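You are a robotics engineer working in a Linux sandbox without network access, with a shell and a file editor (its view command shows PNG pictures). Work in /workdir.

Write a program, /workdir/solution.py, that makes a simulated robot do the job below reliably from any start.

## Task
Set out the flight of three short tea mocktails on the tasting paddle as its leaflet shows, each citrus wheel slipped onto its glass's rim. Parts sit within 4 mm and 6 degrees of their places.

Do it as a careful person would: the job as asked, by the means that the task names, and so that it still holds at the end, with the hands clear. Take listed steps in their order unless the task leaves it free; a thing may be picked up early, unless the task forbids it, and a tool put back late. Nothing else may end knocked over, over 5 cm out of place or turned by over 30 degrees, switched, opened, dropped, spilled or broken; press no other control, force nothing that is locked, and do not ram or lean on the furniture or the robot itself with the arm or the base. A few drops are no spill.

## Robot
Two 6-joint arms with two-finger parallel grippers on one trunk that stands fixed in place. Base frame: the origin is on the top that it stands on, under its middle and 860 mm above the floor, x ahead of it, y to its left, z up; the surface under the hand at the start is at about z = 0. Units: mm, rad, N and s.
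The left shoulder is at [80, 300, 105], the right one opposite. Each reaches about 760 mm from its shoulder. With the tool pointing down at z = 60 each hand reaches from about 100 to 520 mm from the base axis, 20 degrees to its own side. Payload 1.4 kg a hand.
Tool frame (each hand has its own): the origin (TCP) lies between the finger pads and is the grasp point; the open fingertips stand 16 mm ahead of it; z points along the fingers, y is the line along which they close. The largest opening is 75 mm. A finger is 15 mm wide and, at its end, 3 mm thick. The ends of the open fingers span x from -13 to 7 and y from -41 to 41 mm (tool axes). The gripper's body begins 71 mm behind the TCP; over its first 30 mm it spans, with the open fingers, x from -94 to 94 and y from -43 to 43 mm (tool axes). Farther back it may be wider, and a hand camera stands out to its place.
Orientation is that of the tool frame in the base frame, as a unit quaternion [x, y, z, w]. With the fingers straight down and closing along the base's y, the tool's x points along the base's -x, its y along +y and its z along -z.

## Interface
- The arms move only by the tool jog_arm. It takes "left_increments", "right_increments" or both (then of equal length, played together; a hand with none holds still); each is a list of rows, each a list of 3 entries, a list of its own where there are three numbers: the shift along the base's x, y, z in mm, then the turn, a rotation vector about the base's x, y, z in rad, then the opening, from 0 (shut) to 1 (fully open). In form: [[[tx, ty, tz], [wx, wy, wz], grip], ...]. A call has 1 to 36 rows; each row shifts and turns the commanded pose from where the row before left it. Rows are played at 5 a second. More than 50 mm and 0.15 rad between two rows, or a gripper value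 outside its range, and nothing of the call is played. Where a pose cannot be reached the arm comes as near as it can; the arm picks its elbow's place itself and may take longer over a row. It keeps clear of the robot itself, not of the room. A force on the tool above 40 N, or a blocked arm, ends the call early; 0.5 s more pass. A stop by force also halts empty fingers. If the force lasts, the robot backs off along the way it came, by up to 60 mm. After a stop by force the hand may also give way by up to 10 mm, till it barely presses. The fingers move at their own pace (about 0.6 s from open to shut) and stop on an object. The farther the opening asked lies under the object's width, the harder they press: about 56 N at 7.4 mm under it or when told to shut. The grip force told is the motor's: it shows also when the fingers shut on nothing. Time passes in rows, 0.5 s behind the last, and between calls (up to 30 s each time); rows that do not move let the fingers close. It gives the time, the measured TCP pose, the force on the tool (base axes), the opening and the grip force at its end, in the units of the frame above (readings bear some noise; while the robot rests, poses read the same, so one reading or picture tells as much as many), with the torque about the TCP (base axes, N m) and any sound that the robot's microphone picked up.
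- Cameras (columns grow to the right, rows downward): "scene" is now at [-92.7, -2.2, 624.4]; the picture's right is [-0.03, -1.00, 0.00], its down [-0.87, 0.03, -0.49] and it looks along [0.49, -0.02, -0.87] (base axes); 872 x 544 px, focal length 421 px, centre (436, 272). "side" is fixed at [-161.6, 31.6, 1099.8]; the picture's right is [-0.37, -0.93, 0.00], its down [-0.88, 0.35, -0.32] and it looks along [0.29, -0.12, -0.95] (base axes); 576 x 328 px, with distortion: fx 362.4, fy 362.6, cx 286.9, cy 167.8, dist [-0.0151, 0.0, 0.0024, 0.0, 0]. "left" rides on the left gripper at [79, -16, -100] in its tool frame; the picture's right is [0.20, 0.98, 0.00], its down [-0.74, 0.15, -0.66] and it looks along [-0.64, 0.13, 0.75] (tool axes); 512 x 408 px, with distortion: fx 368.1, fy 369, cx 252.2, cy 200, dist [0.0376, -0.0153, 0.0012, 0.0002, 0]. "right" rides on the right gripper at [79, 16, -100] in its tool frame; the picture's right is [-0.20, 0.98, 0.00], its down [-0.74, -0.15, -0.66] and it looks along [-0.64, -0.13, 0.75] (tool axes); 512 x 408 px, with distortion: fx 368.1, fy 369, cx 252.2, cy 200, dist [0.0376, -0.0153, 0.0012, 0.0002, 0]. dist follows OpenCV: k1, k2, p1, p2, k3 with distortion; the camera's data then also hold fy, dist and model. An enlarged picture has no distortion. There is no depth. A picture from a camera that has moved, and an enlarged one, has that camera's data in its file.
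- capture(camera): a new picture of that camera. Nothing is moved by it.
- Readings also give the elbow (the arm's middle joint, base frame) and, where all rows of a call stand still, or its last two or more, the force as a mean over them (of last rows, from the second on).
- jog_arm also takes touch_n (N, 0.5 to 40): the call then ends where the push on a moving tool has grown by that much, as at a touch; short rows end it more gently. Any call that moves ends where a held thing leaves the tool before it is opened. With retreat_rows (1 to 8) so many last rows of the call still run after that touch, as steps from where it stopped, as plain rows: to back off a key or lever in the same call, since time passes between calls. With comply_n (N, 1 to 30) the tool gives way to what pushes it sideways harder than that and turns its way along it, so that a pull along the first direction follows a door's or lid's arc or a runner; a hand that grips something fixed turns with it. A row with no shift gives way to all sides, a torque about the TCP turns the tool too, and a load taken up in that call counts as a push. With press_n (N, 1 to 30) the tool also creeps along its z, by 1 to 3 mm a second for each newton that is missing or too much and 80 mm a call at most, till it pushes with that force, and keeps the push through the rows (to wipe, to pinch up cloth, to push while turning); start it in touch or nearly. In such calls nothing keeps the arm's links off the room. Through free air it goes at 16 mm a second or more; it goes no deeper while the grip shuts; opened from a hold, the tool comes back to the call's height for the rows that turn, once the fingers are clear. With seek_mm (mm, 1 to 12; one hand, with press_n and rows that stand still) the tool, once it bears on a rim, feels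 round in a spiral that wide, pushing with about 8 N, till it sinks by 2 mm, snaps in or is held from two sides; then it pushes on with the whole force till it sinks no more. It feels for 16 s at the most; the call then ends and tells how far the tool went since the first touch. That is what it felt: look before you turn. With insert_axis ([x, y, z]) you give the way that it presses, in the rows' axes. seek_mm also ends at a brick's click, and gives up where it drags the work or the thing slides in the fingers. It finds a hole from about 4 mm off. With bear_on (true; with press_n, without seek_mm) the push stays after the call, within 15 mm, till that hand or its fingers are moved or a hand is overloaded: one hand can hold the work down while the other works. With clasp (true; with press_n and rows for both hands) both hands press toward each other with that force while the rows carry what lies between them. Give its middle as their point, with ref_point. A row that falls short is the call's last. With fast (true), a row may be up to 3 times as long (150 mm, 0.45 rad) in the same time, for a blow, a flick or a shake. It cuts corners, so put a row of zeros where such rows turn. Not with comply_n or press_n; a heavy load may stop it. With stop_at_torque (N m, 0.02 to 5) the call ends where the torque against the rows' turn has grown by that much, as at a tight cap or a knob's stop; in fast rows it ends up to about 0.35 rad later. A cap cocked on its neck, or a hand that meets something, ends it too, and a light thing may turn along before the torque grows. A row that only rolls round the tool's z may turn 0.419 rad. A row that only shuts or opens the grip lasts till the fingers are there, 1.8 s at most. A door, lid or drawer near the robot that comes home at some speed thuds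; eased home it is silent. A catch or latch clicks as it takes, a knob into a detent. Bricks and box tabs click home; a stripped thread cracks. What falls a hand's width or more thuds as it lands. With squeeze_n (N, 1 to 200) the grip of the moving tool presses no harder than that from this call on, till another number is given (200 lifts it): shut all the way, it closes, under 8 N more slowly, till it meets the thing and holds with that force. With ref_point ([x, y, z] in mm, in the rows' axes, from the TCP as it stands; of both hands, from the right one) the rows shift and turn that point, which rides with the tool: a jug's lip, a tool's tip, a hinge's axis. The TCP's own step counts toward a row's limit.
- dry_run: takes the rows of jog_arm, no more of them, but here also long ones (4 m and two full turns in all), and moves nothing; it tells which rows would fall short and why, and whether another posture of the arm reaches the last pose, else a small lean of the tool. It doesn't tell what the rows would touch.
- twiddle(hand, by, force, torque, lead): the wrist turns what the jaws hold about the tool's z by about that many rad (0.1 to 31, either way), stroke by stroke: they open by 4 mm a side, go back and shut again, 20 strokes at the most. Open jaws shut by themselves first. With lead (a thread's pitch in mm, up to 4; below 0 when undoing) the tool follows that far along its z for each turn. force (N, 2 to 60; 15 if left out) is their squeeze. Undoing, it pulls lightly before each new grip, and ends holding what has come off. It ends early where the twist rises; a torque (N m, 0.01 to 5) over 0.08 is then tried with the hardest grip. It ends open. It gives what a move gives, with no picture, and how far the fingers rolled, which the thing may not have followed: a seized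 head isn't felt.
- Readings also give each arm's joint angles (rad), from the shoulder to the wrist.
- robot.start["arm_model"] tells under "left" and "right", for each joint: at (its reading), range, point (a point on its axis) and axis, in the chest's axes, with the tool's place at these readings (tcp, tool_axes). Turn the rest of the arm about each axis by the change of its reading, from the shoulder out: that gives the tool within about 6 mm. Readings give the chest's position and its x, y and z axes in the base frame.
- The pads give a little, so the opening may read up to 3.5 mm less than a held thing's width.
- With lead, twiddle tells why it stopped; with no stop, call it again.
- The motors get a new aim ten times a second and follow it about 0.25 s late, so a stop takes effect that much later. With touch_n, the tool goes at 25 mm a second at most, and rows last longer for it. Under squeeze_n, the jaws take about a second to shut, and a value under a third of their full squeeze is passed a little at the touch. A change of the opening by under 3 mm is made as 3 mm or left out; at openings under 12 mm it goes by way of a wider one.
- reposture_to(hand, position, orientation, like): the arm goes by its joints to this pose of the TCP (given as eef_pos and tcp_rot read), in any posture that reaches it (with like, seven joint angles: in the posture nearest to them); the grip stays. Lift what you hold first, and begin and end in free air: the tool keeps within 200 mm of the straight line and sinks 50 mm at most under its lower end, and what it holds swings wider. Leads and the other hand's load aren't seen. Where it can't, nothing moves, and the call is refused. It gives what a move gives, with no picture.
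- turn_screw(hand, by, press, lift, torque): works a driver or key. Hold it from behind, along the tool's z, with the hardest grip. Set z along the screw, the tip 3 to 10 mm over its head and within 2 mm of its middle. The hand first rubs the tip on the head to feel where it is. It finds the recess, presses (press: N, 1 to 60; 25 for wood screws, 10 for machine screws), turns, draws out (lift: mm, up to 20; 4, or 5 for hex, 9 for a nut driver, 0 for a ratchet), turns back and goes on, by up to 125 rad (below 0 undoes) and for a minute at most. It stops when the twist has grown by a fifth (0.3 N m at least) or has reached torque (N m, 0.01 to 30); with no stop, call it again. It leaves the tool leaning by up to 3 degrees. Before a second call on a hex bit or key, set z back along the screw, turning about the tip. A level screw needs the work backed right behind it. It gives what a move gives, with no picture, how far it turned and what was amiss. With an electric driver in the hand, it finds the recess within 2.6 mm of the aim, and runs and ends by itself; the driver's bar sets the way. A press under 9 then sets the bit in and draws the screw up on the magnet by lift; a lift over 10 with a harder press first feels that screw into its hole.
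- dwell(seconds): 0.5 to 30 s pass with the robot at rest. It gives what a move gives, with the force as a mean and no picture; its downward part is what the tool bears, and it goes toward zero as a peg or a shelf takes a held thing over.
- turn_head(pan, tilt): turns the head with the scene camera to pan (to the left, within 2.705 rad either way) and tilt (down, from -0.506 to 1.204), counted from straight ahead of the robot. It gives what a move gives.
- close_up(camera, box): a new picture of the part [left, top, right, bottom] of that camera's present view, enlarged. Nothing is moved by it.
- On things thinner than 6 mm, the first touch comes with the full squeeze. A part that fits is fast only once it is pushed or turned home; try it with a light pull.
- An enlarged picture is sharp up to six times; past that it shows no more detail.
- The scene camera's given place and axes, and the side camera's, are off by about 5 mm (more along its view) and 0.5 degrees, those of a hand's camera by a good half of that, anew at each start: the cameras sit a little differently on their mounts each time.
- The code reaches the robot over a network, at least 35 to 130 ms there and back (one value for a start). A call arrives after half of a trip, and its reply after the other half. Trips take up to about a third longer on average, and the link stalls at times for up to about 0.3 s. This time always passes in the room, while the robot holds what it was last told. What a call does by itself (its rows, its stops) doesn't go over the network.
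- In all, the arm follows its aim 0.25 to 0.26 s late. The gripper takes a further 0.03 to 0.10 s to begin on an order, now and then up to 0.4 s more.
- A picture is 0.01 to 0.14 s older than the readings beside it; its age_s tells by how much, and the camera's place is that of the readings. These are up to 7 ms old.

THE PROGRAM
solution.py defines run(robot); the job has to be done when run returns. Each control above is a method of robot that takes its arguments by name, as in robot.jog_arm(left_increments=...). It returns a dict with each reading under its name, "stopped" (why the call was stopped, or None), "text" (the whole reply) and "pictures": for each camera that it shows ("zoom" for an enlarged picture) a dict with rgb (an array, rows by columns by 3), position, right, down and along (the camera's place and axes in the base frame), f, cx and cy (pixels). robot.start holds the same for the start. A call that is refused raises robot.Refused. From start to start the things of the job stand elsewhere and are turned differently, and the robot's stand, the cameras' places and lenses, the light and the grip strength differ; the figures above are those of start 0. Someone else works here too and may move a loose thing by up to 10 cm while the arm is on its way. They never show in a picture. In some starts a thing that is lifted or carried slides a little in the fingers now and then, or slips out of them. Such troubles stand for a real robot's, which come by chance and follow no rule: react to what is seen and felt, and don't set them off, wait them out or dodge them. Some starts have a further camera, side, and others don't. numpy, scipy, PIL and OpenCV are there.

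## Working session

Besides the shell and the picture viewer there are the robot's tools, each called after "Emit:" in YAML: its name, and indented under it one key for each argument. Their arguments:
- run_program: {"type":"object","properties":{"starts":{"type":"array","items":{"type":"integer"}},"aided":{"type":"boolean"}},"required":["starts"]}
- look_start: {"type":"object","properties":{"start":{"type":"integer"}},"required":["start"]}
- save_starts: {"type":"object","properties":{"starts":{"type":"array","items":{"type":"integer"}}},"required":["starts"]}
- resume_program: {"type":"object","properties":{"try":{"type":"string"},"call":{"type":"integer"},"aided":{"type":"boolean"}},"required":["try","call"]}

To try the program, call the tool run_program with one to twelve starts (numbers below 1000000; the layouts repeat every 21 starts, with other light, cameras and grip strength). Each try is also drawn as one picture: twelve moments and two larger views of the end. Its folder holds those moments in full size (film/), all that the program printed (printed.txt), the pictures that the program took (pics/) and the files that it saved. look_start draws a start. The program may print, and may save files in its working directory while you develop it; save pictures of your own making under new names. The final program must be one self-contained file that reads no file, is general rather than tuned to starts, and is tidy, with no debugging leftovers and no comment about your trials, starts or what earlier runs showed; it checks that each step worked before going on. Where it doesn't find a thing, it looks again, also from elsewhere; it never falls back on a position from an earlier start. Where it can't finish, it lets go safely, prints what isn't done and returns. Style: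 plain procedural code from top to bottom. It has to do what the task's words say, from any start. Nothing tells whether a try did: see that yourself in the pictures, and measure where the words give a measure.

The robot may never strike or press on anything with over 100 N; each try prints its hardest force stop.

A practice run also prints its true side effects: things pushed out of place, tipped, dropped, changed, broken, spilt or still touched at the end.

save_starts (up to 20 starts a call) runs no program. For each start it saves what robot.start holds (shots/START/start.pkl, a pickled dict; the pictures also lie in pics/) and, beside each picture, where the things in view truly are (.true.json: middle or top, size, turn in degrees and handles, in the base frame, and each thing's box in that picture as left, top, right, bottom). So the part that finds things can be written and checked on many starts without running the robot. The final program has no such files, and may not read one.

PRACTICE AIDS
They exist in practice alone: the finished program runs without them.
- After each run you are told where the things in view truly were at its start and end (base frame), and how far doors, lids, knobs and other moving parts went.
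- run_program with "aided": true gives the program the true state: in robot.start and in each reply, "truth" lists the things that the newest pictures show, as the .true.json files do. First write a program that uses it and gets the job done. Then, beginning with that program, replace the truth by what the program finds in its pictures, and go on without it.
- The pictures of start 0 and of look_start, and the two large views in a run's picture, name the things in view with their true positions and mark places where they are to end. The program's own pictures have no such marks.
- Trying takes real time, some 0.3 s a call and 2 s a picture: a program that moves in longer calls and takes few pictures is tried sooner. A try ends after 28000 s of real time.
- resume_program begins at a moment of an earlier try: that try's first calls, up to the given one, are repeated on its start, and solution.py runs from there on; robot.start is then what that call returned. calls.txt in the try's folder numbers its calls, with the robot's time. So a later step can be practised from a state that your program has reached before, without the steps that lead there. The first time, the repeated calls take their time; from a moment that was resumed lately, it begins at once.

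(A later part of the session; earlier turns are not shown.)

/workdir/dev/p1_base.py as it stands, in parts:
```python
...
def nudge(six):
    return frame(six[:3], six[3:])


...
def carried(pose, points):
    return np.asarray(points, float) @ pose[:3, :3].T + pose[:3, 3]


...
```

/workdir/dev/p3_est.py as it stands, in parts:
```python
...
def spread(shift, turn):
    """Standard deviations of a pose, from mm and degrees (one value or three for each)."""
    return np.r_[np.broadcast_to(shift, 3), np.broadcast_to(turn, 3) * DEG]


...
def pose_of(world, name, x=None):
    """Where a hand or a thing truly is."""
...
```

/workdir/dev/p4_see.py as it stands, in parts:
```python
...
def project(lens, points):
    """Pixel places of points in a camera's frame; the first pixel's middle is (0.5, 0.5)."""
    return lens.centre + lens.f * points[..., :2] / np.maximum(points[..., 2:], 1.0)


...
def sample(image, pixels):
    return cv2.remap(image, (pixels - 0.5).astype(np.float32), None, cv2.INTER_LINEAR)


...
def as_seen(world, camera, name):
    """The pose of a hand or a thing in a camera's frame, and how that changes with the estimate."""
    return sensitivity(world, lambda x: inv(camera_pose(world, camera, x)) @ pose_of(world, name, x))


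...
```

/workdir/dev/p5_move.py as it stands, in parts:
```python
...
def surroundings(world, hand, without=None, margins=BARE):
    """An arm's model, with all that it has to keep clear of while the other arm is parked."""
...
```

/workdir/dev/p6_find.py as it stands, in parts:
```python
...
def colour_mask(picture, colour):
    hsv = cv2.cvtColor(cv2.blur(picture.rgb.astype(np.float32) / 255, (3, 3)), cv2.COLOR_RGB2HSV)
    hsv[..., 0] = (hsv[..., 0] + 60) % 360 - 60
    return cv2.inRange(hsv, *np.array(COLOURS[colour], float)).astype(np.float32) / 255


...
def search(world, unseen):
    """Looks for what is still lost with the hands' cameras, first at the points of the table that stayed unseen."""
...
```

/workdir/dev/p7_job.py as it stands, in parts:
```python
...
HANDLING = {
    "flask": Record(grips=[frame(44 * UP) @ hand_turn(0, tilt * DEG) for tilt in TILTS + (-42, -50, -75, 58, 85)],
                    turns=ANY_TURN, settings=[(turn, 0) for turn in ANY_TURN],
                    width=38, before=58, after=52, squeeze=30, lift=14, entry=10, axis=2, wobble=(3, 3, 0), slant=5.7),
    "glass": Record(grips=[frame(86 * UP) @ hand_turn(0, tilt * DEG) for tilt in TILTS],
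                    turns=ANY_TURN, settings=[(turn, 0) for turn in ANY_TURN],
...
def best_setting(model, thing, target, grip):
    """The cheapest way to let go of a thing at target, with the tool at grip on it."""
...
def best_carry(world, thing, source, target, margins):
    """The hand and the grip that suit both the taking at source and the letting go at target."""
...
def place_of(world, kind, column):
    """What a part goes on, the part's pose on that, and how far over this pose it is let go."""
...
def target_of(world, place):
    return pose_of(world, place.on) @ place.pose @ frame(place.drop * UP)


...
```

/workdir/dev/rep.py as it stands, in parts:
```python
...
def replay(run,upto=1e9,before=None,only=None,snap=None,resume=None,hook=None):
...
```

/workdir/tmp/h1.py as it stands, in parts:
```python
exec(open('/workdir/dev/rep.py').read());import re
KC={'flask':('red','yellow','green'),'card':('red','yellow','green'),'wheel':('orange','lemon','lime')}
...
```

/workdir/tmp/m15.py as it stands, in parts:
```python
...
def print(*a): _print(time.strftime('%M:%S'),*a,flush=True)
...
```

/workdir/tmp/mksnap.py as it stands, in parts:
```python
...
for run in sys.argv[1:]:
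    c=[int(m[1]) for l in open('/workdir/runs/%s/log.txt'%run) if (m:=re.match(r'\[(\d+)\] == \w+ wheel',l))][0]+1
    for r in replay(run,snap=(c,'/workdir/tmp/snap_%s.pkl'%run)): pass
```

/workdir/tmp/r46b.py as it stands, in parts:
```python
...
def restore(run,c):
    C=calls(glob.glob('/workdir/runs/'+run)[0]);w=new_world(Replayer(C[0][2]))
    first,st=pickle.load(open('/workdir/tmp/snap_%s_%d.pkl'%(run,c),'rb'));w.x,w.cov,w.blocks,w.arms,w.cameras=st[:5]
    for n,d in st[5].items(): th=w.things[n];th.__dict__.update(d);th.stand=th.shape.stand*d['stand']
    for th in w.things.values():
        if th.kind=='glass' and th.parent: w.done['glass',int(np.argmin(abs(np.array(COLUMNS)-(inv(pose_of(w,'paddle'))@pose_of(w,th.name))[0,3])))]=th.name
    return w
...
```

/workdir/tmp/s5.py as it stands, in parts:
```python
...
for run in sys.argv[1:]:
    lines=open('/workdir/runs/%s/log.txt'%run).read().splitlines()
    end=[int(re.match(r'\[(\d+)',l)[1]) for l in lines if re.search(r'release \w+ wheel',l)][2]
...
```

```bash
cd /workdir; export OMP_NUM_THREADS=1 OPENBLAS_NUM_THREADS=1; cat dev/d3.py | head -30; cat > tmp/h2.py <<'E'
"tint at the accepted pose of every found thing (replay up to the end of the first surveys)"
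exec(open('/workdir/dev/rep.py').read());import re
for run in sys.argv[1:]:
    run=os.path.basename(run);txt=open('/workdir/runs/%s/log.txt'%run).read();end=int(re.search(r'\[(\d+)\] ==',txt)[1]);got={}
    for r in replay(run,upto=end):
        th=r.thing
        if th.colour and r.ok and len(r.pics)==1 and th.name not in got:
            w=r.w;pic=r.pics[0];px=project(pic,carried(as_seen(w,pic.camera,th.name)[0],th.shape.patch))[None]
            got[th.name]=sample(colour_mask(pic,th.colour),px).mean()
    print(run[-2:],len(got),' '.join('%s %.2f'%(n,t) for n,t in got.items() if t<0.62),end='; ',flush=True)
E
python3 tmp/h2.py runs/023_* runs/026_* > tmp/o1 2>&1 & python3 tmp/h2.py runs/027_* > tmp/o2 2>&1; wait; cat tmp/o1 tmp/o2 | cut -c1-1500
```

```text
"d3.py starts: offline detector test on the survey pictures of run 019"
exec(open('/workdir/dev/off.py').read())
CAND=[]
exec(open('/workdir/dev/p6_find.py').read().replace("found.append((score, pose, picture))","found.append((score, pose, picture));CAND.append(found[-1])").replace("> shape.least_score:","> shape.least_score-.15:"))
def survey_data(s,run='019'):
    run=glob.glob('/workdir/runs/%s_start%d'%(run,s))[0];C=calls(run);cap=[r for n,a,r,f in C if n=='capture'][0];cap['pictures']['scene']['rgb']=np.zeros((544,872,3),'u1')
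    w=new_world(Replayer(C[0][2],cap));pics=[]
    for n,a,r,f in C[1:]:
        if n=='jog_arm': note_readings(w,r)
        if n=='close_up':
            sh=dict(r['pictures']['zoom']);sh['rgb']=cv2.imread(f)[:,:,::-1].copy();pics.append(prepared('scene',sh))
    return w,pics,shot_truth(s)
if __name__=='__main__':
 for s in map(int,sys.argv[1:]):
    w,pics,T=survey_data(s);t0=time.time();out=[]
    for th in lost_things(w):
        kind=th.kind;CAND.clear();find(w,pics[:3],th)
        tt=[t for t in T if kind_of(t['name'])==kind and (kind not in('flask','wheel','card') or t['name'].startswith(th.colour))]
        if kind=='tray':
            out.append('tray %s'%(np.array(sorted([c[0] for c in CAND])[::-1][:3])));continue
        D=lambda P:min(norm(P[:2,3]-true_pose(t)[:2,3]) for t in tt)
        fs=max([c[0] for c in CAND if D(c[1])>25]+[0])
        if th.lost: out.append('%s LOST/%.2f'%(kind[0],fs));continue
        P=pose_of(w,th.name);ts=max(c[0] for c in CAND if norm(c[1][:2,3]-th.pose[:2,3])<1)
        out.append('%s%.0f:%.0f/%.0f'%(kind[0],D(P),100*ts,100*fs))
    print(s,' '.join(out),'%.0fs'%(time.time()-t0),flush=True)
t1 13 ; 11 13 ; 12 13 ; 13 13 ; 14 13 ; 15 13 ; 16 13 ; 17 13 ; 18 13 ; 19 13 ; 28 13 ; 29 13 ; 23 13 ; 33 13 ; 34 13 ; 35 13 ; 36 13 ; 38 13 ; 39 13 ; 40 13 ; 42 13 ; 43 13 ; 44 13 ; 45 13 ; 46 13 ; 47 13 ; 48 13 ; 49 13 ; 50 13 ; 51 13 ; 
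```

```bash
cd /workdir; export OMP_NUM_THREADS=1 OPENBLAS_NUM_THREADS=1; cat > tmp/r46c.py <<'E'
__name__='x';exec(open('/workdir/tmp/r46b.py').read())
w=restore('027_start46',763);th=w.things['orange wheel'];how=HANDLING['wheel'];tgt=target_of(w,place_of(w,'wheel',0))
for m in (AMPLE,SCANT):
    p=best_carry(w,th,pose_of(w,th.name),tgt,m);print(p.cost,getattr(p,'hand',None))
    if p.cost<np.inf:
        model=surroundings(w,p.hand,th);rng=np.random.default_rng(0)
        print('feasible after grasp',np.mean([best_setting(model,th,tgt,nudge(rng.normal(0,spread((1,1,1.5),(1.5,1,1.5))))@p.grip).cost<np.inf for _ in range(40)]))
E
python3 tmp/r46c.py
```

```text
14.600573913412699 right
feasible after grasp 1.0
14.600573913412699 right
feasible after grasp 1.0
```

```bash
cd /workdir; cat dev/build.sh; bash dev/build.sh "TIME_LIMIT=2300"; python3 -m pyflakes solution.py 2>/dev/null | head; tail -5 solution.py | cut -c1-150; rm -rf bak_028_dev; mkdir bak_028_dev; cp dev/p[0-9]_*.py bak_028_dev/
```

```text
#!/bin/bash
# build.sh [extra python line]: dev build of solution.py
cd /workdir; cat dev/p[0-9]_*.py dev/dbg.py > solution.py; echo "$1" >> solution.py; cat dev/logw.py >> solution.py; python3 -m py_compile solution.py && echo built
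built
    try: _run(lg)
    except Exception:
        t=_tb.format_exc(); print(t); so.write(t[-600:])
    finally:
        _sys.stdout=so; fo.close(); _pk.dump(lg.L,open('log.pkl','wb')); _pk.dump(globals().get('_FITS'),open('fits.pkl','wb')); _pk.dump(globals().ge
```

Emit:
run_program:
  starts: [52,53,54,55,56,57,58,59,60,61,63,67]
  aided: true

```text
start 52: the program ran to its end; ended at 1336 s after 1126 calls; force stops 0; side effects: none; picture: runs/028_start52/film.png
truly, at the start (base frame, mm): tasting paddle middle [305.0, -110.0, 9.0], turned -90.0 degrees; small tulip glass middle [133.0, 145.0, 45.0], turned 39.0 degrees; ice ball middle [151.0, -17.0, 15.0], turned 13.0 degrees; orange wheel middle [412.0, -360.0, 27.0], turned -87.0 degrees; red mocktail flask middle [241.0, -464.0, 49.0], turned 105.0 degrees; red name card middle [424.0, -110.0, 26.0], turned -94.0 degrees; small tulip glass middle [261.0, 350.0, 45.0], turned 163.0 degrees; ice ball middle [464.0, 138.0, 15.0], turned 126.0 degrees; lemon wheel middle [297.0, -366.0, 27.0], turned -87.0 degrees; yellow mocktail flask middle [349.0, -483.0, 49.0], turned 132.0 degrees; yellow name card middle [419.0, -185.0, 26.0], turned -94.0 degrees; small tulip glass middle [315.0, 192.0, 45.0], turned 37.0 degrees; ice ball middle [405.0, 128.0, 15.0], turned 133.0 degrees; lime wheel middle [354.0, -363.0, 27.0], turned -87.0 degrees; green mocktail flask middle [94.0, -137.0, 49.0], turned -16.0 degrees; green name card middle [429.0, -34.0, 26.0], turned -94.0 degrees
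truly, at the end (base frame, mm): tasting paddle middle [305.0, -110.0, 9.0], turned -90.0 degrees; small tulip glass middle [287.0, -180.0, 57.0], turned -21.0 degrees; ice ball middle [287.0, -178.0, 39.0], turned -31.0 degrees; orange wheel middle [287.0, -8.0, 98.0], turned -91.0 degrees; red mocktail flask middle [353.0, 19.0, 57.0], turned -180.0 degrees; red name card middle [241.0, 19.0, 28.0], turned -90.0 degrees; small tulip glass middle [287.0, -79.0, 57.0], turned 102.0 degrees; ice ball middle [288.0, 19.0, 39.0], turned 95.0 degrees; lemon wheel middle [287.0, -107.0, 98.0], turned -89.0 degrees; yellow mocktail flask middle [352.0, -80.0, 57.0], turned -169.0 degrees; yellow name card middle [241.0, -80.0, 28.0], turned -90.0 degrees; small tulip glass middle [287.0, 19.0, 57.0], turned -22.0 degrees; ice ball middle [287.0, -79.0, 39.0], turned 89.0 degrees; lime wheel middle [286.0, -207.0, 98.0], turned -93.0 degrees; green mocktail flask middle [352.0, -180.0, 57.0], turned -46.0 degrees; green name card middle [240.0, -180.0, 28.0], turned -90.0 degrees

start 53: the program ran to its end; ended at 1401 s after 1251 calls; force stops 0; side effects: none; picture: runs/028_start53/film.png
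truly, at the start (base frame, mm): tasting paddle middle [316.0, 75.0, 9.0], turned -89.0 degrees; small tulip glass middle [354.0, 541.0, 45.0], turned 42.0 degrees; ice ball middle [346.0, 354.0, 15.0], turned 5.0 degrees; orange wheel middle [371.0, -181.0, 27.0], turned -87.0 degrees; red mocktail flask middle [469.0, -93.0, 49.0], turned 35.0 degrees; red name card middle [435.0, 69.0, 26.0], turned -91.0 degrees; small tulip glass middle [178.0, 217.0, 45.0], turned 129.0 degrees; ice ball middle [461.0, 261.0, 15.0], turned 26.0 degrees; lemon wheel middle [255.0, -187.0, 27.0], turned -87.0 degrees; yellow mocktail flask middle [97.0, -20.0, 49.0], turned -177.0 degrees; yellow name card middle [435.0, -7.0, 26.0], turned -91.0 degrees; small tulip glass middle [428.0, 358.0, 45.0], turned -59.0 degrees; ice ball middle [382.0, 466.0, 15.0], turned -103.0 degrees; lime wheel middle [313.0, -184.0, 27.0], turned -87.0 degrees; green mocktail flask middle [389.0, -286.0, 49.0], turned 51.0 degrees; green name card middle [436.0, 145.0, 26.0], turned -91.0 degrees
truly, at the end (base frame, mm): tasting paddle middle [316.0, 75.0, 9.0], turned -89.0 degrees; small tulip glass middle [298.0, 104.0, 57.0], turned 14.0 degrees; ice ball middle [300.0, 4.0, 39.0], turned -69.0 degrees; orange wheel middle [294.0, 177.0, 98.0], turned -89.0 degrees; red mocktail flask middle [362.0, 206.0, 57.0], turned 37.0 degrees; red name card middle [249.0, 202.0, 28.0], turned -89.0 degrees; small tulip glass middle [295.0, 205.0, 57.0], turned 131.0 degrees; ice ball middle [295.0, 204.0, 39.0], turned 72.0 degrees; lemon wheel middle [298.0, 76.0, 98.0], turned -87.0 degrees; yellow mocktail flask middle [363.0, 106.0, 57.0], turned -10.0 degrees; yellow name card middle [251.0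, 103.0, 28.0], turned -89.0 degrees; small tulip glass middle [300.0, 4.0, 57.0], turned -87.0 degrees; ice ball middle [297.0, 104.0, 39.0], turned 172.0 degrees; lime wheel middle [300.0, -23.0, 98.0], turned -89.0 degrees; green mocktail flask middle [365.0, 6.0, 57.0], turned 82.0 degrees; green name card middle [254.0, 4.0, 28.0], turned -89.0 degrees

start 54: the program ran to its end; ended at 1305 s after 1097 calls; force stops 0; side effects: none; picture: runs/028_start54/film.png
truly, at the start (base frame, mm): tasting paddle middle [304.0, -24.0, 9.0], turned -88.0 degrees; small tulip glass middle [150.0, 141.0, 45.0], turned -6.0 degrees; ice ball middle [450.0, 262.0, 15.0], turned 42.0 degrees; orange wheel middle [345.0, -264.0, 27.0], turned -90.0 degrees; red mocktail flask middle [432.0, -393.0, 49.0], turned 60.0 degrees; red name card middle [434.0, 23.0, 26.0], turned -93.0 degrees; small tulip glass middle [380.0, 426.0, 45.0], turned -93.0 degrees; ice ball middle [154.0, 23.0, 15.0], turned 135.0 degrees; lemon wheel middle [229.0, -265.0, 27.0], turned -90.0 degrees; yellow mocktail flask middle [442.0, -233.0, 49.0], turned 61.0 degrees; yellow name card middle [430.0, -53.0, 26.0], turned -93.0 degrees; small tulip glass middle [360.0, 300.0, 45.0], turned 23.0 degrees; ice ball middle [125.0, 217.0, 15.0], turned 81.0 degrees; lime wheel middle [287.0, -264.0, 27.0], turned -90.0 degrees; green mocktail flask middle [367.0, -356.0, 49.0], turned 80.0 degrees; green name card middle [438.0, 99.0, 26.0], turned -93.0 degrees
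truly, at the end (base frame, mm): tasting paddle middle [304.0, -24.0, 9.0], turned -88.0 degrees; small tulip glass middle [288.0, -93.0, 57.0], turned -50.0 degrees; ice ball middle [284.0, 7.0, 39.0], turned -16.0 degrees; orange wheel middle [285.0, 78.0, 98.0], turned -87.0 degrees; red mocktail flask middle [348.0, 107.0, 57.0], turned 105.0 degrees; red name card middle [429.0, 23.0, 26.0], turned -95.0 degrees; small tulip glass middle [283.0, 105.0, 57.0], turned -136.0 degrees; ice ball middle [288.0, -94.0, 39.0], turned 78.0 degrees; lemon wheel middle [286.0, -21.0, 98.0], turned -88.0 degrees; yellow mocktail flask middle [352.0, 8.0, 57.0], turned 94.0 degrees; yellow name card middle [420.0, -52.0, 26.0], turned -95.0 degrees; small tulip glass middle [285.0, 6.0, 57.0], turned -20.0 degrees; ice ball middle [282.0, 106.0, 39.0], turned 39.0 degrees; lime wheel middle [289.0, -121.0, 98.0], turned -86.0 degrees; green mocktail flask middle [355.0, -93.0, 57.0], turned 129.0 degrees; green name card middle [244.0, -95.0, 28.0], turned -88.0 degrees

start 55: the program ran to its end; ended at 1349 s after 1181 calls; force stops 0; side effects: none; picture: runs/028_start55/film.png
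truly, at the start (base frame, mm): tasting paddle middle [298.0, -55.0, 9.0], turned -93.0 degrees; small tulip glass middle [367.0, 204.0, 45.0], turned -33.0 degrees; ice ball middle [138.0, 32.0, 15.0], turned -41.0 degrees; orange wheel middle [353.0, -292.0, 27.0], turned -91.0 degrees; red mocktail flask middle [312.0, -425.0, 49.0], turned -5.0 degrees; red name card middle [437.0, -33.0, 26.0], turned -86.0 degrees; small tulip glass middle [215.0, 395.0, 45.0], turned -154.0 degrees; ice ball middle [144.0, 332.0, 15.0], turned 2.0 degrees; lemon wheel middle [237.0, -290.0, 27.0], turned -91.0 degrees; yellow mocktail flask middle [454.0, -201.0, 49.0], turned 91.0 degrees; yellow name card middle [442.0, -109.0, 26.0], turned -86.0 degrees; small tulip glass middle [310.0, 305.0, 45.0], turned 118.0 degrees; ice ball middle [110.0, 93.0, 15.0], turned -171.0 degrees; lime wheel middle [295.0, -291.0, 27.0], turned -91.0 degrees; green mocktail flask middle [162.0, -332.0, 49.0], turned 141.0 degrees; green name card middle [431.0, 43.0, 26.0], turned -86.0 degrees
truly, at the end (base frame, mm): tasting paddle middle [298.0, -55.0, 9.0], turned -93.0 degrees; small tulip glass middle [277.0, -124.0, 57.0], turned -65.0 degrees; ice ball middle [277.0, -124.0, 39.0], turned -102.0 degrees; orange wheel middle [284.0, 48.0, 98.0], turned -94.0 degrees; red mocktail flask middle [352.0, 72.0, 57.0], turned 82.0 degrees; red name card middle [240.0, 78.0, 28.0], turned -92.0 degrees; small tulip glass middle [286.0, 75.0, 57.0], turned 142.0 degrees; ice ball middle [286.0, 75.0, 39.0], turned -95.0 degrees; lemon wheel middle [280.0, -52.0, 98.0], turned -94.0 degrees; yellow mocktail flask middle [347.0, -27.0, 57.0], turned 119.0 degrees; yellow name card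 middle [235.0, -22.0, 28.0], turned -93.0 degrees; small tulip glass middle [281.0, -24.0, 57.0], turned 39.0 degrees; ice ball middle [291.0, -26.0, 39.0], turned -138.0 degrees; lime wheel middle [276.0, -151.0, 98.0], turned -94.0 degrees; green mocktail flask middle [343.0, -127.0, 57.0], turned -176.0 degrees; green name card middle [231.0, -121.0, 28.0], turned -93.0 degrees

start 56: the program ran to its end; ended at 1522 s after 1460 calls; force stops 0; side effects: none; picture: runs/028_start56/film.png
truly, at the start (base frame, mm): tasting paddle middle [289.0, -104.0, 9.0], turned 81.0 degrees; small tulip glass middle [224.0, 359.0, 45.0], turned -101.0 degrees; ice ball middle [101.0, 171.0, 15.0], turned 4.0 degrees; orange wheel middle [296.0, -363.0, 27.0], turned -83.0 degrees; red mocktail flask middle [436.0, -309.0, 49.0], turned -124.0 degrees; red name card middle [447.0, -54.0, 26.0], turned -85.0 degrees; small tulip glass middle [403.0, 310.0, 45.0], turned -177.0 degrees; ice ball middle [129.0, -113.0, 15.0], turned -49.0 degrees; yellow mocktail flask middle [302.0, -496.0, 49.0], turned -14.0 degrees; yellow name card middle [453.0, -130.0, 26.0], turned -85.0 degrees; small tulip glass middle [456.0, 204.0, 45.0], turned 57.0 degrees; ice ball middle [367.0, 171.0, 15.0], turned -9.0 degrees; lime wheel middle [238.0, -370.0, 27.0], turned -83.0 degrees; green mocktail flask middle [231.0, -516.0, 49.0], turned -45.0 degrees; green name card middle [440.0, 22.0, 26.0], turned -85.0 degrees; garnish rail middle [238.0, -370.0, 16.0], turned 7.0 degrees
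truly, at the end (base frame, mm): tasting paddle middle [289.0, -104.0, 9.0], turned 81.0 degrees; small tulip glass middle [318.0, -37.0, 57.0], turned 176.0 degrees; ice ball middle [317.0, -37.0, 39.0], turned 33.0 degrees; orange wheel middle [291.0, -208.0, 98.0], turned -98.0 degrees; red mocktail flask middle [222.0, -224.0, 57.0], turned -118.0 degrees; red name card middle [334.0, -243.0, 28.0], turned 81.0 degrees; small tulip glass middle [303.0, -136.0, 57.0], turned 130.0 degrees; ice ball middle [287.0, -235.0, 39.0], turned -100.0 degrees; lemon wheel middle [307.0, -108.0, 98.0], turned -101.0 degrees; yellow mocktail flask middle [237.0, -125.0, 57.0], turned 54.0 degrees; yellow name card middle [348.0, -144.0, 28.0], turned 81.0 degrees; small tulip glass middle [288.0, -235.0, 57.0], turned 3.0 degrees; ice ball middle [303.0, -136.0, 39.0], turned -20.0 degrees; lime wheel middle [323.0, -9.0, 98.0], turned 79.0 degrees; green mocktail flask middle [252.0, -27.0, 57.0], turned 82.0 degrees; green name card middle [363.0, -44.0, 28.0], turned -99.0 degrees

start 57: the program ran to its end; ended at 1279 s after 1166 calls; force stops 0; side effects: none; picture: runs/028_start57/film.png
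truly, at the start (base frame, mm): tasting paddle middle [302.0, 78.0, 9.0], turned -87.0 degrees; small tulip glass middle [122.0, 190.0, 45.0], turned 44.0 degrees; ice ball middle [322.0, 535.0, 15.0], turned -118.0 degrees; orange wheel middle [346.0, -198.0, 27.0], turned -91.0 degrees; red mocktail flask middle [100.0, -143.0, 49.0], turned -129.0 degrees; red name card middle [444.0, 91.0, 26.0], turned -91.0 degrees; small tulip glass middle [452.0, 525.0, 45.0], turned -92.0 degrees; ice ball middle [385.0, 448.0, 15.0], turned 119.0 degrees; lemon wheel middle [230.0, -197.0, 27.0], turned -91.0 degrees; yellow mocktail flask middle [453.0, -119.0, 49.0], turned -25.0 degrees; yellow name card middle [442.0, 15.0, 26.0], turned -91.0 degrees; small tulip glass middle [337.0, 342.0, 45.0], turned 104.0 degrees; ice ball middle [321.0, 414.0, 15.0], turned -108.0 degrees; lime wheel middle [288.0, -197.0, 27.0], turned -91.0 degrees; green mocktail flask middle [462.0, -304.0, 49.0], turned -142.0 degrees; green name card middle [445.0, 167.0, 26.0], turned -91.0 degrees
truly, at the end (base frame, mm): tasting paddle middle [302.0, 78.0, 9.0], turned -87.0 degrees; small tulip glass middle [278.0, 207.0, 57.0], turned 62.0 degrees; ice ball middle [282.0, 107.0, 39.0], turned 156.0 degrees; orange wheel middle [280.0, 179.0, 98.0], turned 96.0 degrees; red mocktail flask middle [343.0, 210.0, 57.0], turned -22.0 degrees; red name card middle [231.0, 203.0, 28.0], turned -87.0 degrees; small tulip glass middle [282.0, 107.0, 57.0], turned -164.0 degrees; ice ball middle [277.0, 205.0, 39.0], turned 64.0 degrees; lemon wheel middle [284.0, 79.0, 98.0], turned -86.0 degrees; yellow mocktail flask middle [348.0, 110.0, 57.0], turned 21.0 degrees; yellow name card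 middle [237.0, 105.0, 28.0], turned -87.0 degrees; small tulip glass middle [288.0, 7.0, 57.0], turned 78.0 degrees; ice ball middle [288.0, 8.0, 39.0], turned 169.0 degrees; lime wheel middle [289.0, -20.0, 98.0], turned -87.0 degrees; green mocktail flask middle [353.0, 11.0, 57.0], turned -93.0 degrees; green name card middle [242.0, 5.0, 28.0], turned -87.0 degrees

start 58: the program ran to its end; ended at 1255 s after 1148 calls; force stops 0; side effects: none; picture: runs/028_start58/film.png
truly, at the start (base frame, mm): tasting paddle middle [321.0, -106.0, 9.0], turned -93.0 degrees; small tulip glass middle [442.0, 278.0, 45.0], turned -20.0 degrees; ice ball middle [360.0, 234.0, 15.0], turned 102.0 degrees; orange wheel middle [461.0, -373.0, 27.0], turned -90.0 degrees; red mocktail flask middle [270.0, -485.0, 49.0], turned 144.0 degrees; red name card middle [449.0, -125.0, 26.0], turned -89.0 degrees; small tulip glass middle [99.0, 32.0, 45.0], turned 81.0 degrees; ice ball middle [188.0, -27.0, 15.0], turned 175.0 degrees; lemon wheel middle [345.0, -373.0, 27.0], turned -90.0 degrees; yellow mocktail flask middle [402.0, -460.0, 49.0], turned -102.0 degrees; yellow name card middle [451.0, -201.0, 26.0], turned -89.0 degrees; small tulip glass middle [349.0, 156.0, 45.0], turned -131.0 degrees; ice ball middle [456.0, 60.0, 15.0], turned 45.0 degrees; lime wheel middle [403.0, -373.0, 27.0], turned -90.0 degrees; green mocktail flask middle [191.0, -174.0, 49.0], turned 23.0 degrees; green name card middle [447.0, -49.0, 26.0], turned -89.0 degrees
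truly, at the end (base frame, mm): tasting paddle middle [321.0, -106.0, 9.0], turned -93.0 degrees; small tulip glass middle [304.0, -74.0, 57.0], turned -67.0 degrees; ice ball middle [303.0, -74.0, 39.0], turned 68.0 degrees; orange wheel middle [310.0, -3.0, 98.0], turned -95.0 degrees; red mocktail flask middle [376.0, 21.0, 57.0], turned -129.0 degrees; red name card middle [264.0, 27.0, 28.0], turned -94.0 degrees; small tulip glass middle [311.0, 25.0, 57.0], turned -87.0 degrees; ice ball middle [298.0, -174.0, 39.0], turned 113.0 degrees; lemon wheel middle [302.0, -102.0, 98.0], turned -94.0 degrees; yellow mocktail flask middle [370.0, -78.0, 57.0], turned -45.0 degrees; yellow name card middle [259.0, -71.0, 28.0], turned -94.0 degrees; small tulip glass middle [299.0, -175.0, 57.0], turned -164.0 degrees; ice ball middle [311.0, 24.0, 39.0], turned 57.0 degrees; lime wheel middle [297.0, -202.0, 98.0], turned -92.0 degrees; green mocktail flask middle [364.0, -178.0, 57.0], turned 20.0 degrees; green name card middle [252.0, -172.0, 28.0], turned -93.0 degrees

start 59: the program ran to its end; ended at 1314 s after 1146 calls; force stops 0; side effects: none; picture: runs/028_start59/film.png
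truly, at the start (base frame, mm): tasting paddle middle [289.0, -25.0, 9.0], turned -88.0 degrees; small tulip glass middle [264.0, 445.0, 45.0], turned -172.0 degrees; ice ball middle [168.0, 294.0, 15.0], turned -95.0 degrees; orange wheel middle [374.0, -289.0, 27.0], turned -94.0 degrees; red mocktail flask middle [408.0, -427.0, 49.0], turned 149.0 degrees; red name card middle [459.0, -18.0, 26.0], turned -90.0 degrees; small tulip glass middle [313.0, 263.0, 45.0], turned 84.0 degrees; ice ball middle [383.0, 384.0, 15.0], turned 147.0 degrees; lemon wheel middle [258.0, -281.0, 27.0], turned -94.0 degrees; yellow mocktail flask middle [418.0, -196.0, 49.0], turned 153.0 degrees; yellow name card middle [459.0, -94.0, 26.0], turned -90.0 degrees; small tulip glass middle [149.0, 94.0, 45.0], turned 131.0 degrees; ice ball middle [445.0, 176.0, 15.0], turned -175.0 degrees; lime wheel middle [316.0, -285.0, 27.0], turned -94.0 degrees; green mocktail flask middle [232.0, -391.0, 49.0], turned 40.0 degrees; green name card middle [459.0, 58.0, 26.0], turned -90.0 degrees
truly, at the end (base frame, mm): tasting paddle middle [289.0, -25.0, 9.0], turned -88.0 degrees; small tulip glass middle [270.0, 5.0, 57.0], turned 70.0 degrees; ice ball middle [266.0, 104.0, 39.0], turned -163.0 degrees; orange wheel middle [268.0, 76.0, 98.0], turned -89.0 degrees; red mocktail flask middle [333.0, 107.0, 57.0], turned -134.0 degrees; red name card middle [220.0, 103.0, 28.0], turned -88.0 degrees; small tulip glass middle [267.0, 104.0, 57.0], turned 70.0 degrees; ice ball middle [273.0, -95.0, 39.0], turned 57.0 degrees; lemon wheel middle [271.0, -22.0, 98.0], turned -87.0 degrees; yellow mocktail flask middle [336.0, 8.0, 57.0], turned 171.0 degrees; yellow name card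 middle [224.0, 4.0, 28.0], turned -88.0 degrees; small tulip glass middle [273.0, -95.0, 57.0], turned 88.0 degrees; ice ball middle [270.0, 5.0, 39.0], turned 127.0 degrees; lime wheel middle [275.0, -122.0, 98.0], turned -87.0 degrees; green mocktail flask middle [340.0, -92.0, 57.0], turned 102.0 degrees; green name card middle [228.0, -97.0, 28.0], turned -88.0 degrees

start 60: the program ran to its end; ended at 1338 s after 1209 calls; force stops 0; side effects: none; picture: runs/028_start60/film.png
truly, at the start (base frame, mm): tasting paddle middle [320.0, 74.0, 9.0], turned -94.0 degrees; small tulip glass middle [330.0, 412.0, 45.0], turned 88.0 degrees; ice ball middle [234.0, 516.0, 15.0], turned -169.0 degrees; orange wheel middle [314.0, -183.0, 27.0], turned -84.0 degrees; red mocktail flask middle [445.0, -203.0, 49.0], turned -145.0 degrees; red name card middle [458.0, 124.0, 26.0], turned -85.0 degrees; small tulip glass middle [314.0, 525.0, 45.0], turned 41.0 degrees; ice ball middle [133.0, 372.0, 15.0], turned 155.0 degrees; lemon wheel middle [198.0, -195.0, 27.0], turned -84.0 degrees; yellow mocktail flask middle [235.0, -337.0, 49.0], turned -172.0 degrees; yellow name card middle [464.0, 48.0, 26.0], turned -85.0 degrees; small tulip glass middle [96.0, 146.0, 45.0], turned -99.0 degrees; ice ball middle [174.0, 131.0, 15.0], turned 62.0 degrees; lime wheel middle [256.0, -189.0, 27.0], turned -84.0 degrees; green mocktail flask middle [103.0, 12.0, 49.0], turned 61.0 degrees; green name card middle [451.0, 200.0, 26.0], turned -85.0 degrees
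truly, at the end (base frame, mm): tasting paddle middle [320.0, 74.0, 9.0], turned -94.0 degrees; small tulip glass middle [304.0, 105.0, 57.0], turned 57.0 degrees; ice ball middle [303.0, 105.0, 39.0], turned 100.0 degrees; orange wheel middle [310.0, 178.0, 98.0], turned 88.0 degrees; red mocktail flask middle [376.0, 200.0, 57.0], turned -121.0 degrees; red name card middle [264.0, 208.0, 28.0], turned -94.0 degrees; small tulip glass middle [298.0, 6.0, 57.0], turned -45.0 degrees; ice ball middle [310.0, 208.0, 39.0], turned 48.0 degrees; lemon wheel middle [302.0, 78.0, 98.0], turned -94.0 degrees; yellow mocktail flask middle [369.0, 101.0, 57.0], turned -69.0 degrees; yellow name card middle [258.0, 109.0, 28.0], turned -93.0 degrees; small tulip glass middle [310.0, 206.0, 57.0], turned -58.0 degrees; ice ball middle [298.0, 5.0, 39.0], turned 88.0 degrees; lime wheel middle [296.0, -22.0, 98.0], turned -95.0 degrees; green mocktail flask middle [362.0, 2.0, 57.0], turned 103.0 degrees; green name card middle [251.0, 9.0, 28.0], turned -94.0 degrees

start 61: the program ran to its end; ended at 1355 s after 1230 calls; force stops 0; side effects: none; picture: runs/028_start61/film.png
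truly, at the start (base frame, mm): tasting paddle middle [315.0, 88.0, 9.0], turned -91.0 degrees; small tulip glass middle [346.0, 548.0, 45.0], turned -91.0 degrees; ice ball middle [367.0, 316.0, 15.0], turned -52.0 degrees; orange wheel middle [324.0, -146.0, 27.0], turned -82.0 degrees; red mocktail flask middle [441.0, -327.0, 49.0], turned 153.0 degrees; red name card middle [454.0, 163.0, 26.0], turned -101.0 degrees; small tulip glass middle [144.0, 484.0, 45.0], turned 70.0 degrees; ice ball middle [118.0, 79.0, 15.0], turned 144.0 degrees; lemon wheel middle [209.0, -162.0, 27.0], turned -82.0 degrees; yellow mocktail flask middle [282.0, -264.0, 49.0], turned 43.0 degrees; yellow name card middle [440.0, 89.0, 26.0], turned -101.0 degrees; small tulip glass middle [339.0, 426.0, 45.0], turned 137.0 degrees; ice ball middle [111.0, 135.0, 15.0], turned 12.0 degrees; lime wheel middle [266.0, -154.0, 27.0], turned -82.0 degrees; green mocktail flask middle [279.0, -335.0, 49.0], turned 76.0 degrees; green name card middle [469.0, 238.0, 26.0], turned -101.0 degrees
truly, at the end (base frame, mm): tasting paddle middle [315.0, 89.0, 9.0], turned -91.0 degrees; small tulip glass middle [297.0, 119.0, 57.0], turned -152.0 degrees; ice ball middle [299.0, 218.0, 39.0], turned -83.0 degrees; orange wheel middle [297.0, 192.0, 98.0], turned -92.0 degrees; red mocktail flask middle [365.0, 217.0, 57.0], turned -177.0 degrees; red name card middle [253.0, 219.0, 28.0], turned -91.0 degrees; small tulip glass middle [296.0, 19.0, 57.0], turned -21.0 degrees; ice ball middle [295.0, 20.0, 39.0], turned 174.0 degrees; lemon wheel middle [298.0, 92.0, 98.0], turned -90.0 degrees; yellow mocktail flask middle [364.0, 118.0, 57.0], turned 119.0 degrees; yellow name card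 middle [252.0, 121.0, 28.0], turned -91.0 degrees; small tulip glass middle [300.0, 219.0, 57.0], turned 106.0 degrees; ice ball middle [296.0, 119.0, 39.0], turned 41.0 degrees; lime wheel middle [296.0, -8.0, 98.0], turned -91.0 degrees; green mocktail flask middle [362.0, 19.0, 57.0], turned 121.0 degrees; green name card middle [250.0, 21.0, 28.0], turned -91.0 degrees

start 63: the program ran to its end; ended at 1271 s after 1111 calls; force stops 0; side effects: none; picture: runs/028_start63/film.png
truly, at the start (base frame, mm): tasting paddle middle [332.0, -9.0, 9.0], turned -92.0 degrees; small tulip glass middle [400.0, 229.0, 45.0], turned -12.0 degrees; ice ball middle [319.0, 243.0, 15.0], turned 102.0 degrees; orange wheel middle [335.0, -280.0, 27.0], turned -88.0 degrees; red mocktail flask middle [66.0, -104.0, 49.0], turned 22.0 degrees; red name card middle [460.0, 15.0, 26.0], turned -90.0 degrees; small tulip glass middle [317.0, 351.0, 45.0], turned -83.0 degrees; ice ball middle [382.0, 454.0, 15.0], turned -25.0 degrees; lemon wheel middle [219.0, -285.0, 27.0], turned -88.0 degrees; yellow mocktail flask middle [268.0, -449.0, 49.0], turned 3.0 degrees; yellow name card middle [459.0, -61.0, 26.0], turned -90.0 degrees; small tulip glass middle [398.0, 318.0, 45.0], turned -80.0 degrees; ice ball middle [107.0, 103.0, 15.0], turned 100.0 degrees; lime wheel middle [277.0, -283.0, 27.0], turned -88.0 degrees; green mocktail flask middle [446.0, -297.0, 49.0], turned 177.0 degrees; green name card middle [460.0, 91.0, 26.0], turned -90.0 degrees
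truly, at the end (base frame, mm): tasting paddle middle [332.0, -9.0, 9.0], turned -92.0 degrees; small tulip glass middle [315.0, 22.0, 57.0], turned 16.0 degrees; ice ball middle [315.0, 22.0, 39.0], turned 42.0 degrees; orange wheel middle [317.0, 94.0, 98.0], turned -93.0 degrees; red mocktail flask middle [386.0, 119.0, 57.0], turned -85.0 degrees; red name card middle [273.0, 123.0, 28.0], turned -92.0 degrees; small tulip glass middle [312.0, -78.0, 57.0], turned -115.0 degrees; ice ball middle [319.0, 121.0, 39.0], turned -89.0 degrees; lemon wheel middle [313.0, -5.0, 98.0], turned -91.0 degrees; yellow mocktail flask middle [382.0, 19.0, 57.0], turned 75.0 degrees; yellow name card middle [270.0, 24.0, 28.0], turned -92.0 degrees; small tulip glass middle [320.0, 121.0, 57.0], turned -98.0 degrees; ice ball middle [312.0, -77.0, 39.0], turned 110.0 degrees; lime wheel middle [310.0, -105.0, 98.0], turned -95.0 degrees; green mocktail flask middle [378.0, -80.0, 57.0], turned -155.0 degrees; green name card middle [266.0, -76.0, 28.0], turned -92.0 degrees

start 67: the program ran to its end; ended at 1403 s after 1182 calls; force stops 0; side effects: none; picture: runs/028_start67/film.png
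truly, at the start (base frame, mm): tasting paddle middle [325.0, 94.0, 9.0], turned -94.0 degrees; small tulip glass middle [340.0, 538.0, 45.0], turned 80.0 degrees; ice ball middle [147.0, 429.0, 15.0], turned 83.0 degrees; orange wheel middle [376.0, -222.0, 27.0], turned -112.0 degrees; red mocktail flask middle [161.0, -88.0, 49.0], turned -161.0 degrees; red name card middle [452.0, 151.0, 26.0], turned -91.0 degrees; small tulip glass middle [446.0, 472.0, 45.0], turned 67.0 degrees; ice ball middle [144.0, 133.0, 15.0], turned -141.0 degrees; lemon wheel middle [269.0, -178.0, 27.0], turned -112.0 degrees; yellow mocktail flask middle [222.0, -306.0, 49.0], turned 146.0 degrees; yellow name card middle [451.0, 75.0, 26.0], turned -91.0 degrees; small tulip glass middle [466.0, 358.0, 45.0], turned 27.0 degrees; ice ball middle [390.0, 342.0, 15.0], turned -116.0 degrees; lime wheel middle [323.0, -200.0, 27.0], turned -112.0 degrees; green mocktail flask middle [319.0, -310.0, 49.0], turned -142.0 degrees; green name card middle [454.0, 227.0, 26.0], turned -91.0 degrees
truly, at the end (base frame, mm): tasting paddle middle [325.0, 94.0, 9.0], turned -94.0 degrees; small tulip glass middle [309.0, 125.0, 57.0], turned 4.0 degrees; ice ball middle [314.0, 215.0, 39.0], turned -21.0 degrees; orange wheel middle [313.0, 197.0, 98.0], turned 89.0 degrees; red mocktail flask middle [381.0, 220.0, 57.0], turned -105.0 degrees; red name card middle [269.0, 227.0, 28.0], turned -94.0 degrees; small tulip glass middle [314.0, 225.0, 57.0], turned 33.0 degrees; ice ball middle [302.0, 26.0, 39.0], turned -130.0 degrees; lemon wheel middle [307.0, 97.0, 98.0], turned -94.0 degrees; yellow mocktail flask middle [374.0, 120.0, 57.0], turned -127.0 degrees; yellow name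 card middle [263.0, 128.0, 28.0], turned -94.0 degrees; small tulip glass middle [302.0, 26.0, 57.0], turned -6.0 degrees; ice ball middle [309.0, 124.0, 39.0], turned -134.0 degrees; lime wheel middle [299.0, -2.0, 98.0], turned -94.0 degrees; green mocktail flask middle [367.0, 20.0, 57.0], turned -116.0 degrees; green name card middle [255.0, 28.0, 28.0], turned -93.0 degrees
```

```bash
cd /workdir; python3 dev/judge.py 028 2>&1 | cut -c1-260; python3 tmp/b1.py 028 | grep -v initial; python3 tmp/b1.py 028 | grep initial | tr '\n' ' '
```

```text
52 f 1/0 2/0 2/0 | g 1/0 1/0 0/0 | b 1 1 2 | w 1/13-1 1/13+1 1/14-3 | c 1/0 0/0 1/4
      [958] Trying again: the yellow card is not where it was.
53 f 1/0 1/0 1/0 | g 1/0 1/0 1/0 | b 1 1 1 | w 3/14+0 2/13+2 1/13+0 | c 2/0 1/0 1/0
      [339] Trying again: the glass 5 has slid in the fingers.
      [1001] Trying again: the yellow card is not where it was.
      [1166] The yellow card does not sit right; setting it again.
54 f 1/0 1/0 1/0 | g 1/0 1/0 2/0 | b 1 2 1 | w 2/13+1 1/14+0 1/13+2 | c 191/0 183/8 2/5
      [1049] The green card does not sit right; setting it again.
      [1049] Trying again: no way is found to bring the green card to its place.
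      [1056] Trying again: no way is found to bring the green card to its place.
      [1063] Trying again: no way is found to bring the green card to its place.
      [1071] Trying again: no way is found to bring the green card to its place.
      [1071] Trying again: no way is found to bring the green card to its place.
      [1071] Trying again: no way is found to bring the green card to its place.
      [1085] Trying again: no way is found to bring the green card to its place.
      [1085] Trying again: no way is found to bring the green card to its place.
      [1085] Trying again: no way is found to bring the green card to its place.
      [1085] Trying again: no way is found to bring the green card to its place.
      [1085] Trying again: no way is found to bring the green card to its place.
      [1085] Trying again: no way is found to bring the green card to its place.
      [1097] Not done, counted from the paddle's far end: card 1, card 2, card 3
55 f 2/0 1/0 1/0 | g 1/0 1/0 0/0 | b 1 9 0 | w 2/13-1 1/13-1 1/13-1 | c 1/0 1/0 1/0
      [1109] Trying again: the yellow card did not go in.
56 f 2/0 1/0 1/0 | g 2/0 1/0 1/0 | b 1 1 1 | w 1/13+1 2/14-2 2/13-2 | c 2/7 1/0 1/0
      [1013] The red card does not sit right; setting it again.
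      [1146] Trying again: the yellow card did not go in.
      [1200] The yellow card does not sit right; setting it again.
      [1262] Trying again: the yellow card did not go in.
      [1302] Trying again: the yellow card did not go in.
57 f 1/0 1/0 1/0 | g 0/0 1/0 0/0 | b 2 1 1 | w 1/13+3 1/13+1 1/12+0 | c 2/0 1/0 0/0
58 f 1/0 1/0 2/0 | g 1/0 1/0 1/0 | b 1 2 2 | w 2/14-2 2/13-1 1/14+1 | c 0/0 2/0 2/0
59 f 1/0 2/0 1/0 | g 0/0 1/0 1/0 | b 1 1 1 | w 1/14-1 1/14+1 1/12+1 | c 1/0 1/0 0/0
      [675] The ball 15 cannot be made out on its place, nor anywhere else.
60 f 2/0 2/0 2/0 | g 2/0 0/0 1/0 | b 3 1 1 | w 1/13+2 1/12+0 1/13-1 | c 1/0 1/0 1/0
      [399] Trying again: the ball 14 is not where it was.
      [773] Trying again: the orange wheel did not go in.
61 f 2/0 1/0 1/0 | g 1/0 1/0 0/0 | b 1 2 1 | w 2/14-1 1/13+1 1/14+0 | c 1/0 1/0 1/0
      [997] The green card does not sit right; setting it again.
63 f 1/0 1/0 1/0 | g 1/0 1/0 0/0 | b 1 1 1 | w 1/14-1 2/14+1 1/13-3 | c 0/0 1/0 1/0
67 f 2/0 2/0 2/0 | g 2/0 0/0 1/0 | b 10 1 1 | w 2/13+3 1/13+0 2/14+0 | c 2/0 1/0 2/4
      [243] Trying again: the glass 6 is not where it was.
start55 1154 release 1153 yellow card ball [0. 0.] [ 9. -3.] wheel z 98.0 r 28.0 tilt 14 gtilt [0, 0, 0, 0, 0, 0, 1, 1, 0]
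start60 776 release 813 orange wheel ball [-1. -1.] [-1.  2.] wheel z 116.0 r 30.0 tilt 16 gtilt [0, 0, 0, 0, 0, 0, 2, 1, 1]
start67 750 release 754 orange wheel ball [ 0. -1.] [ -1. -10.] wheel z 106.0 r 30.0 tilt 13 gtilt [0, 0, 0, 0, 0, 1, 0, 0, 0]
start52 initial [1.0, 1.0, 0.0] start53 initial [0.0, 1.0, 1.0] start54 initial [1.0, 1.0, 1.0] start55 initial [0.0, 0.0, 0.0] start56 initial [1.0, 1.0, 1.0] start57 initial [0.0, 1.0, 0.0] start58 initial [1.0, 1.0, 1.0] start59 initial [1.0, 0.0, 0.0] start60 initial [1.0, 1.0, 1.0] start61 initial [1.0, 1.0, 1.0] start63 initial [0.0, 1.0, 1.0] start67 initial [1.0, 0.0, 1.0] 
```

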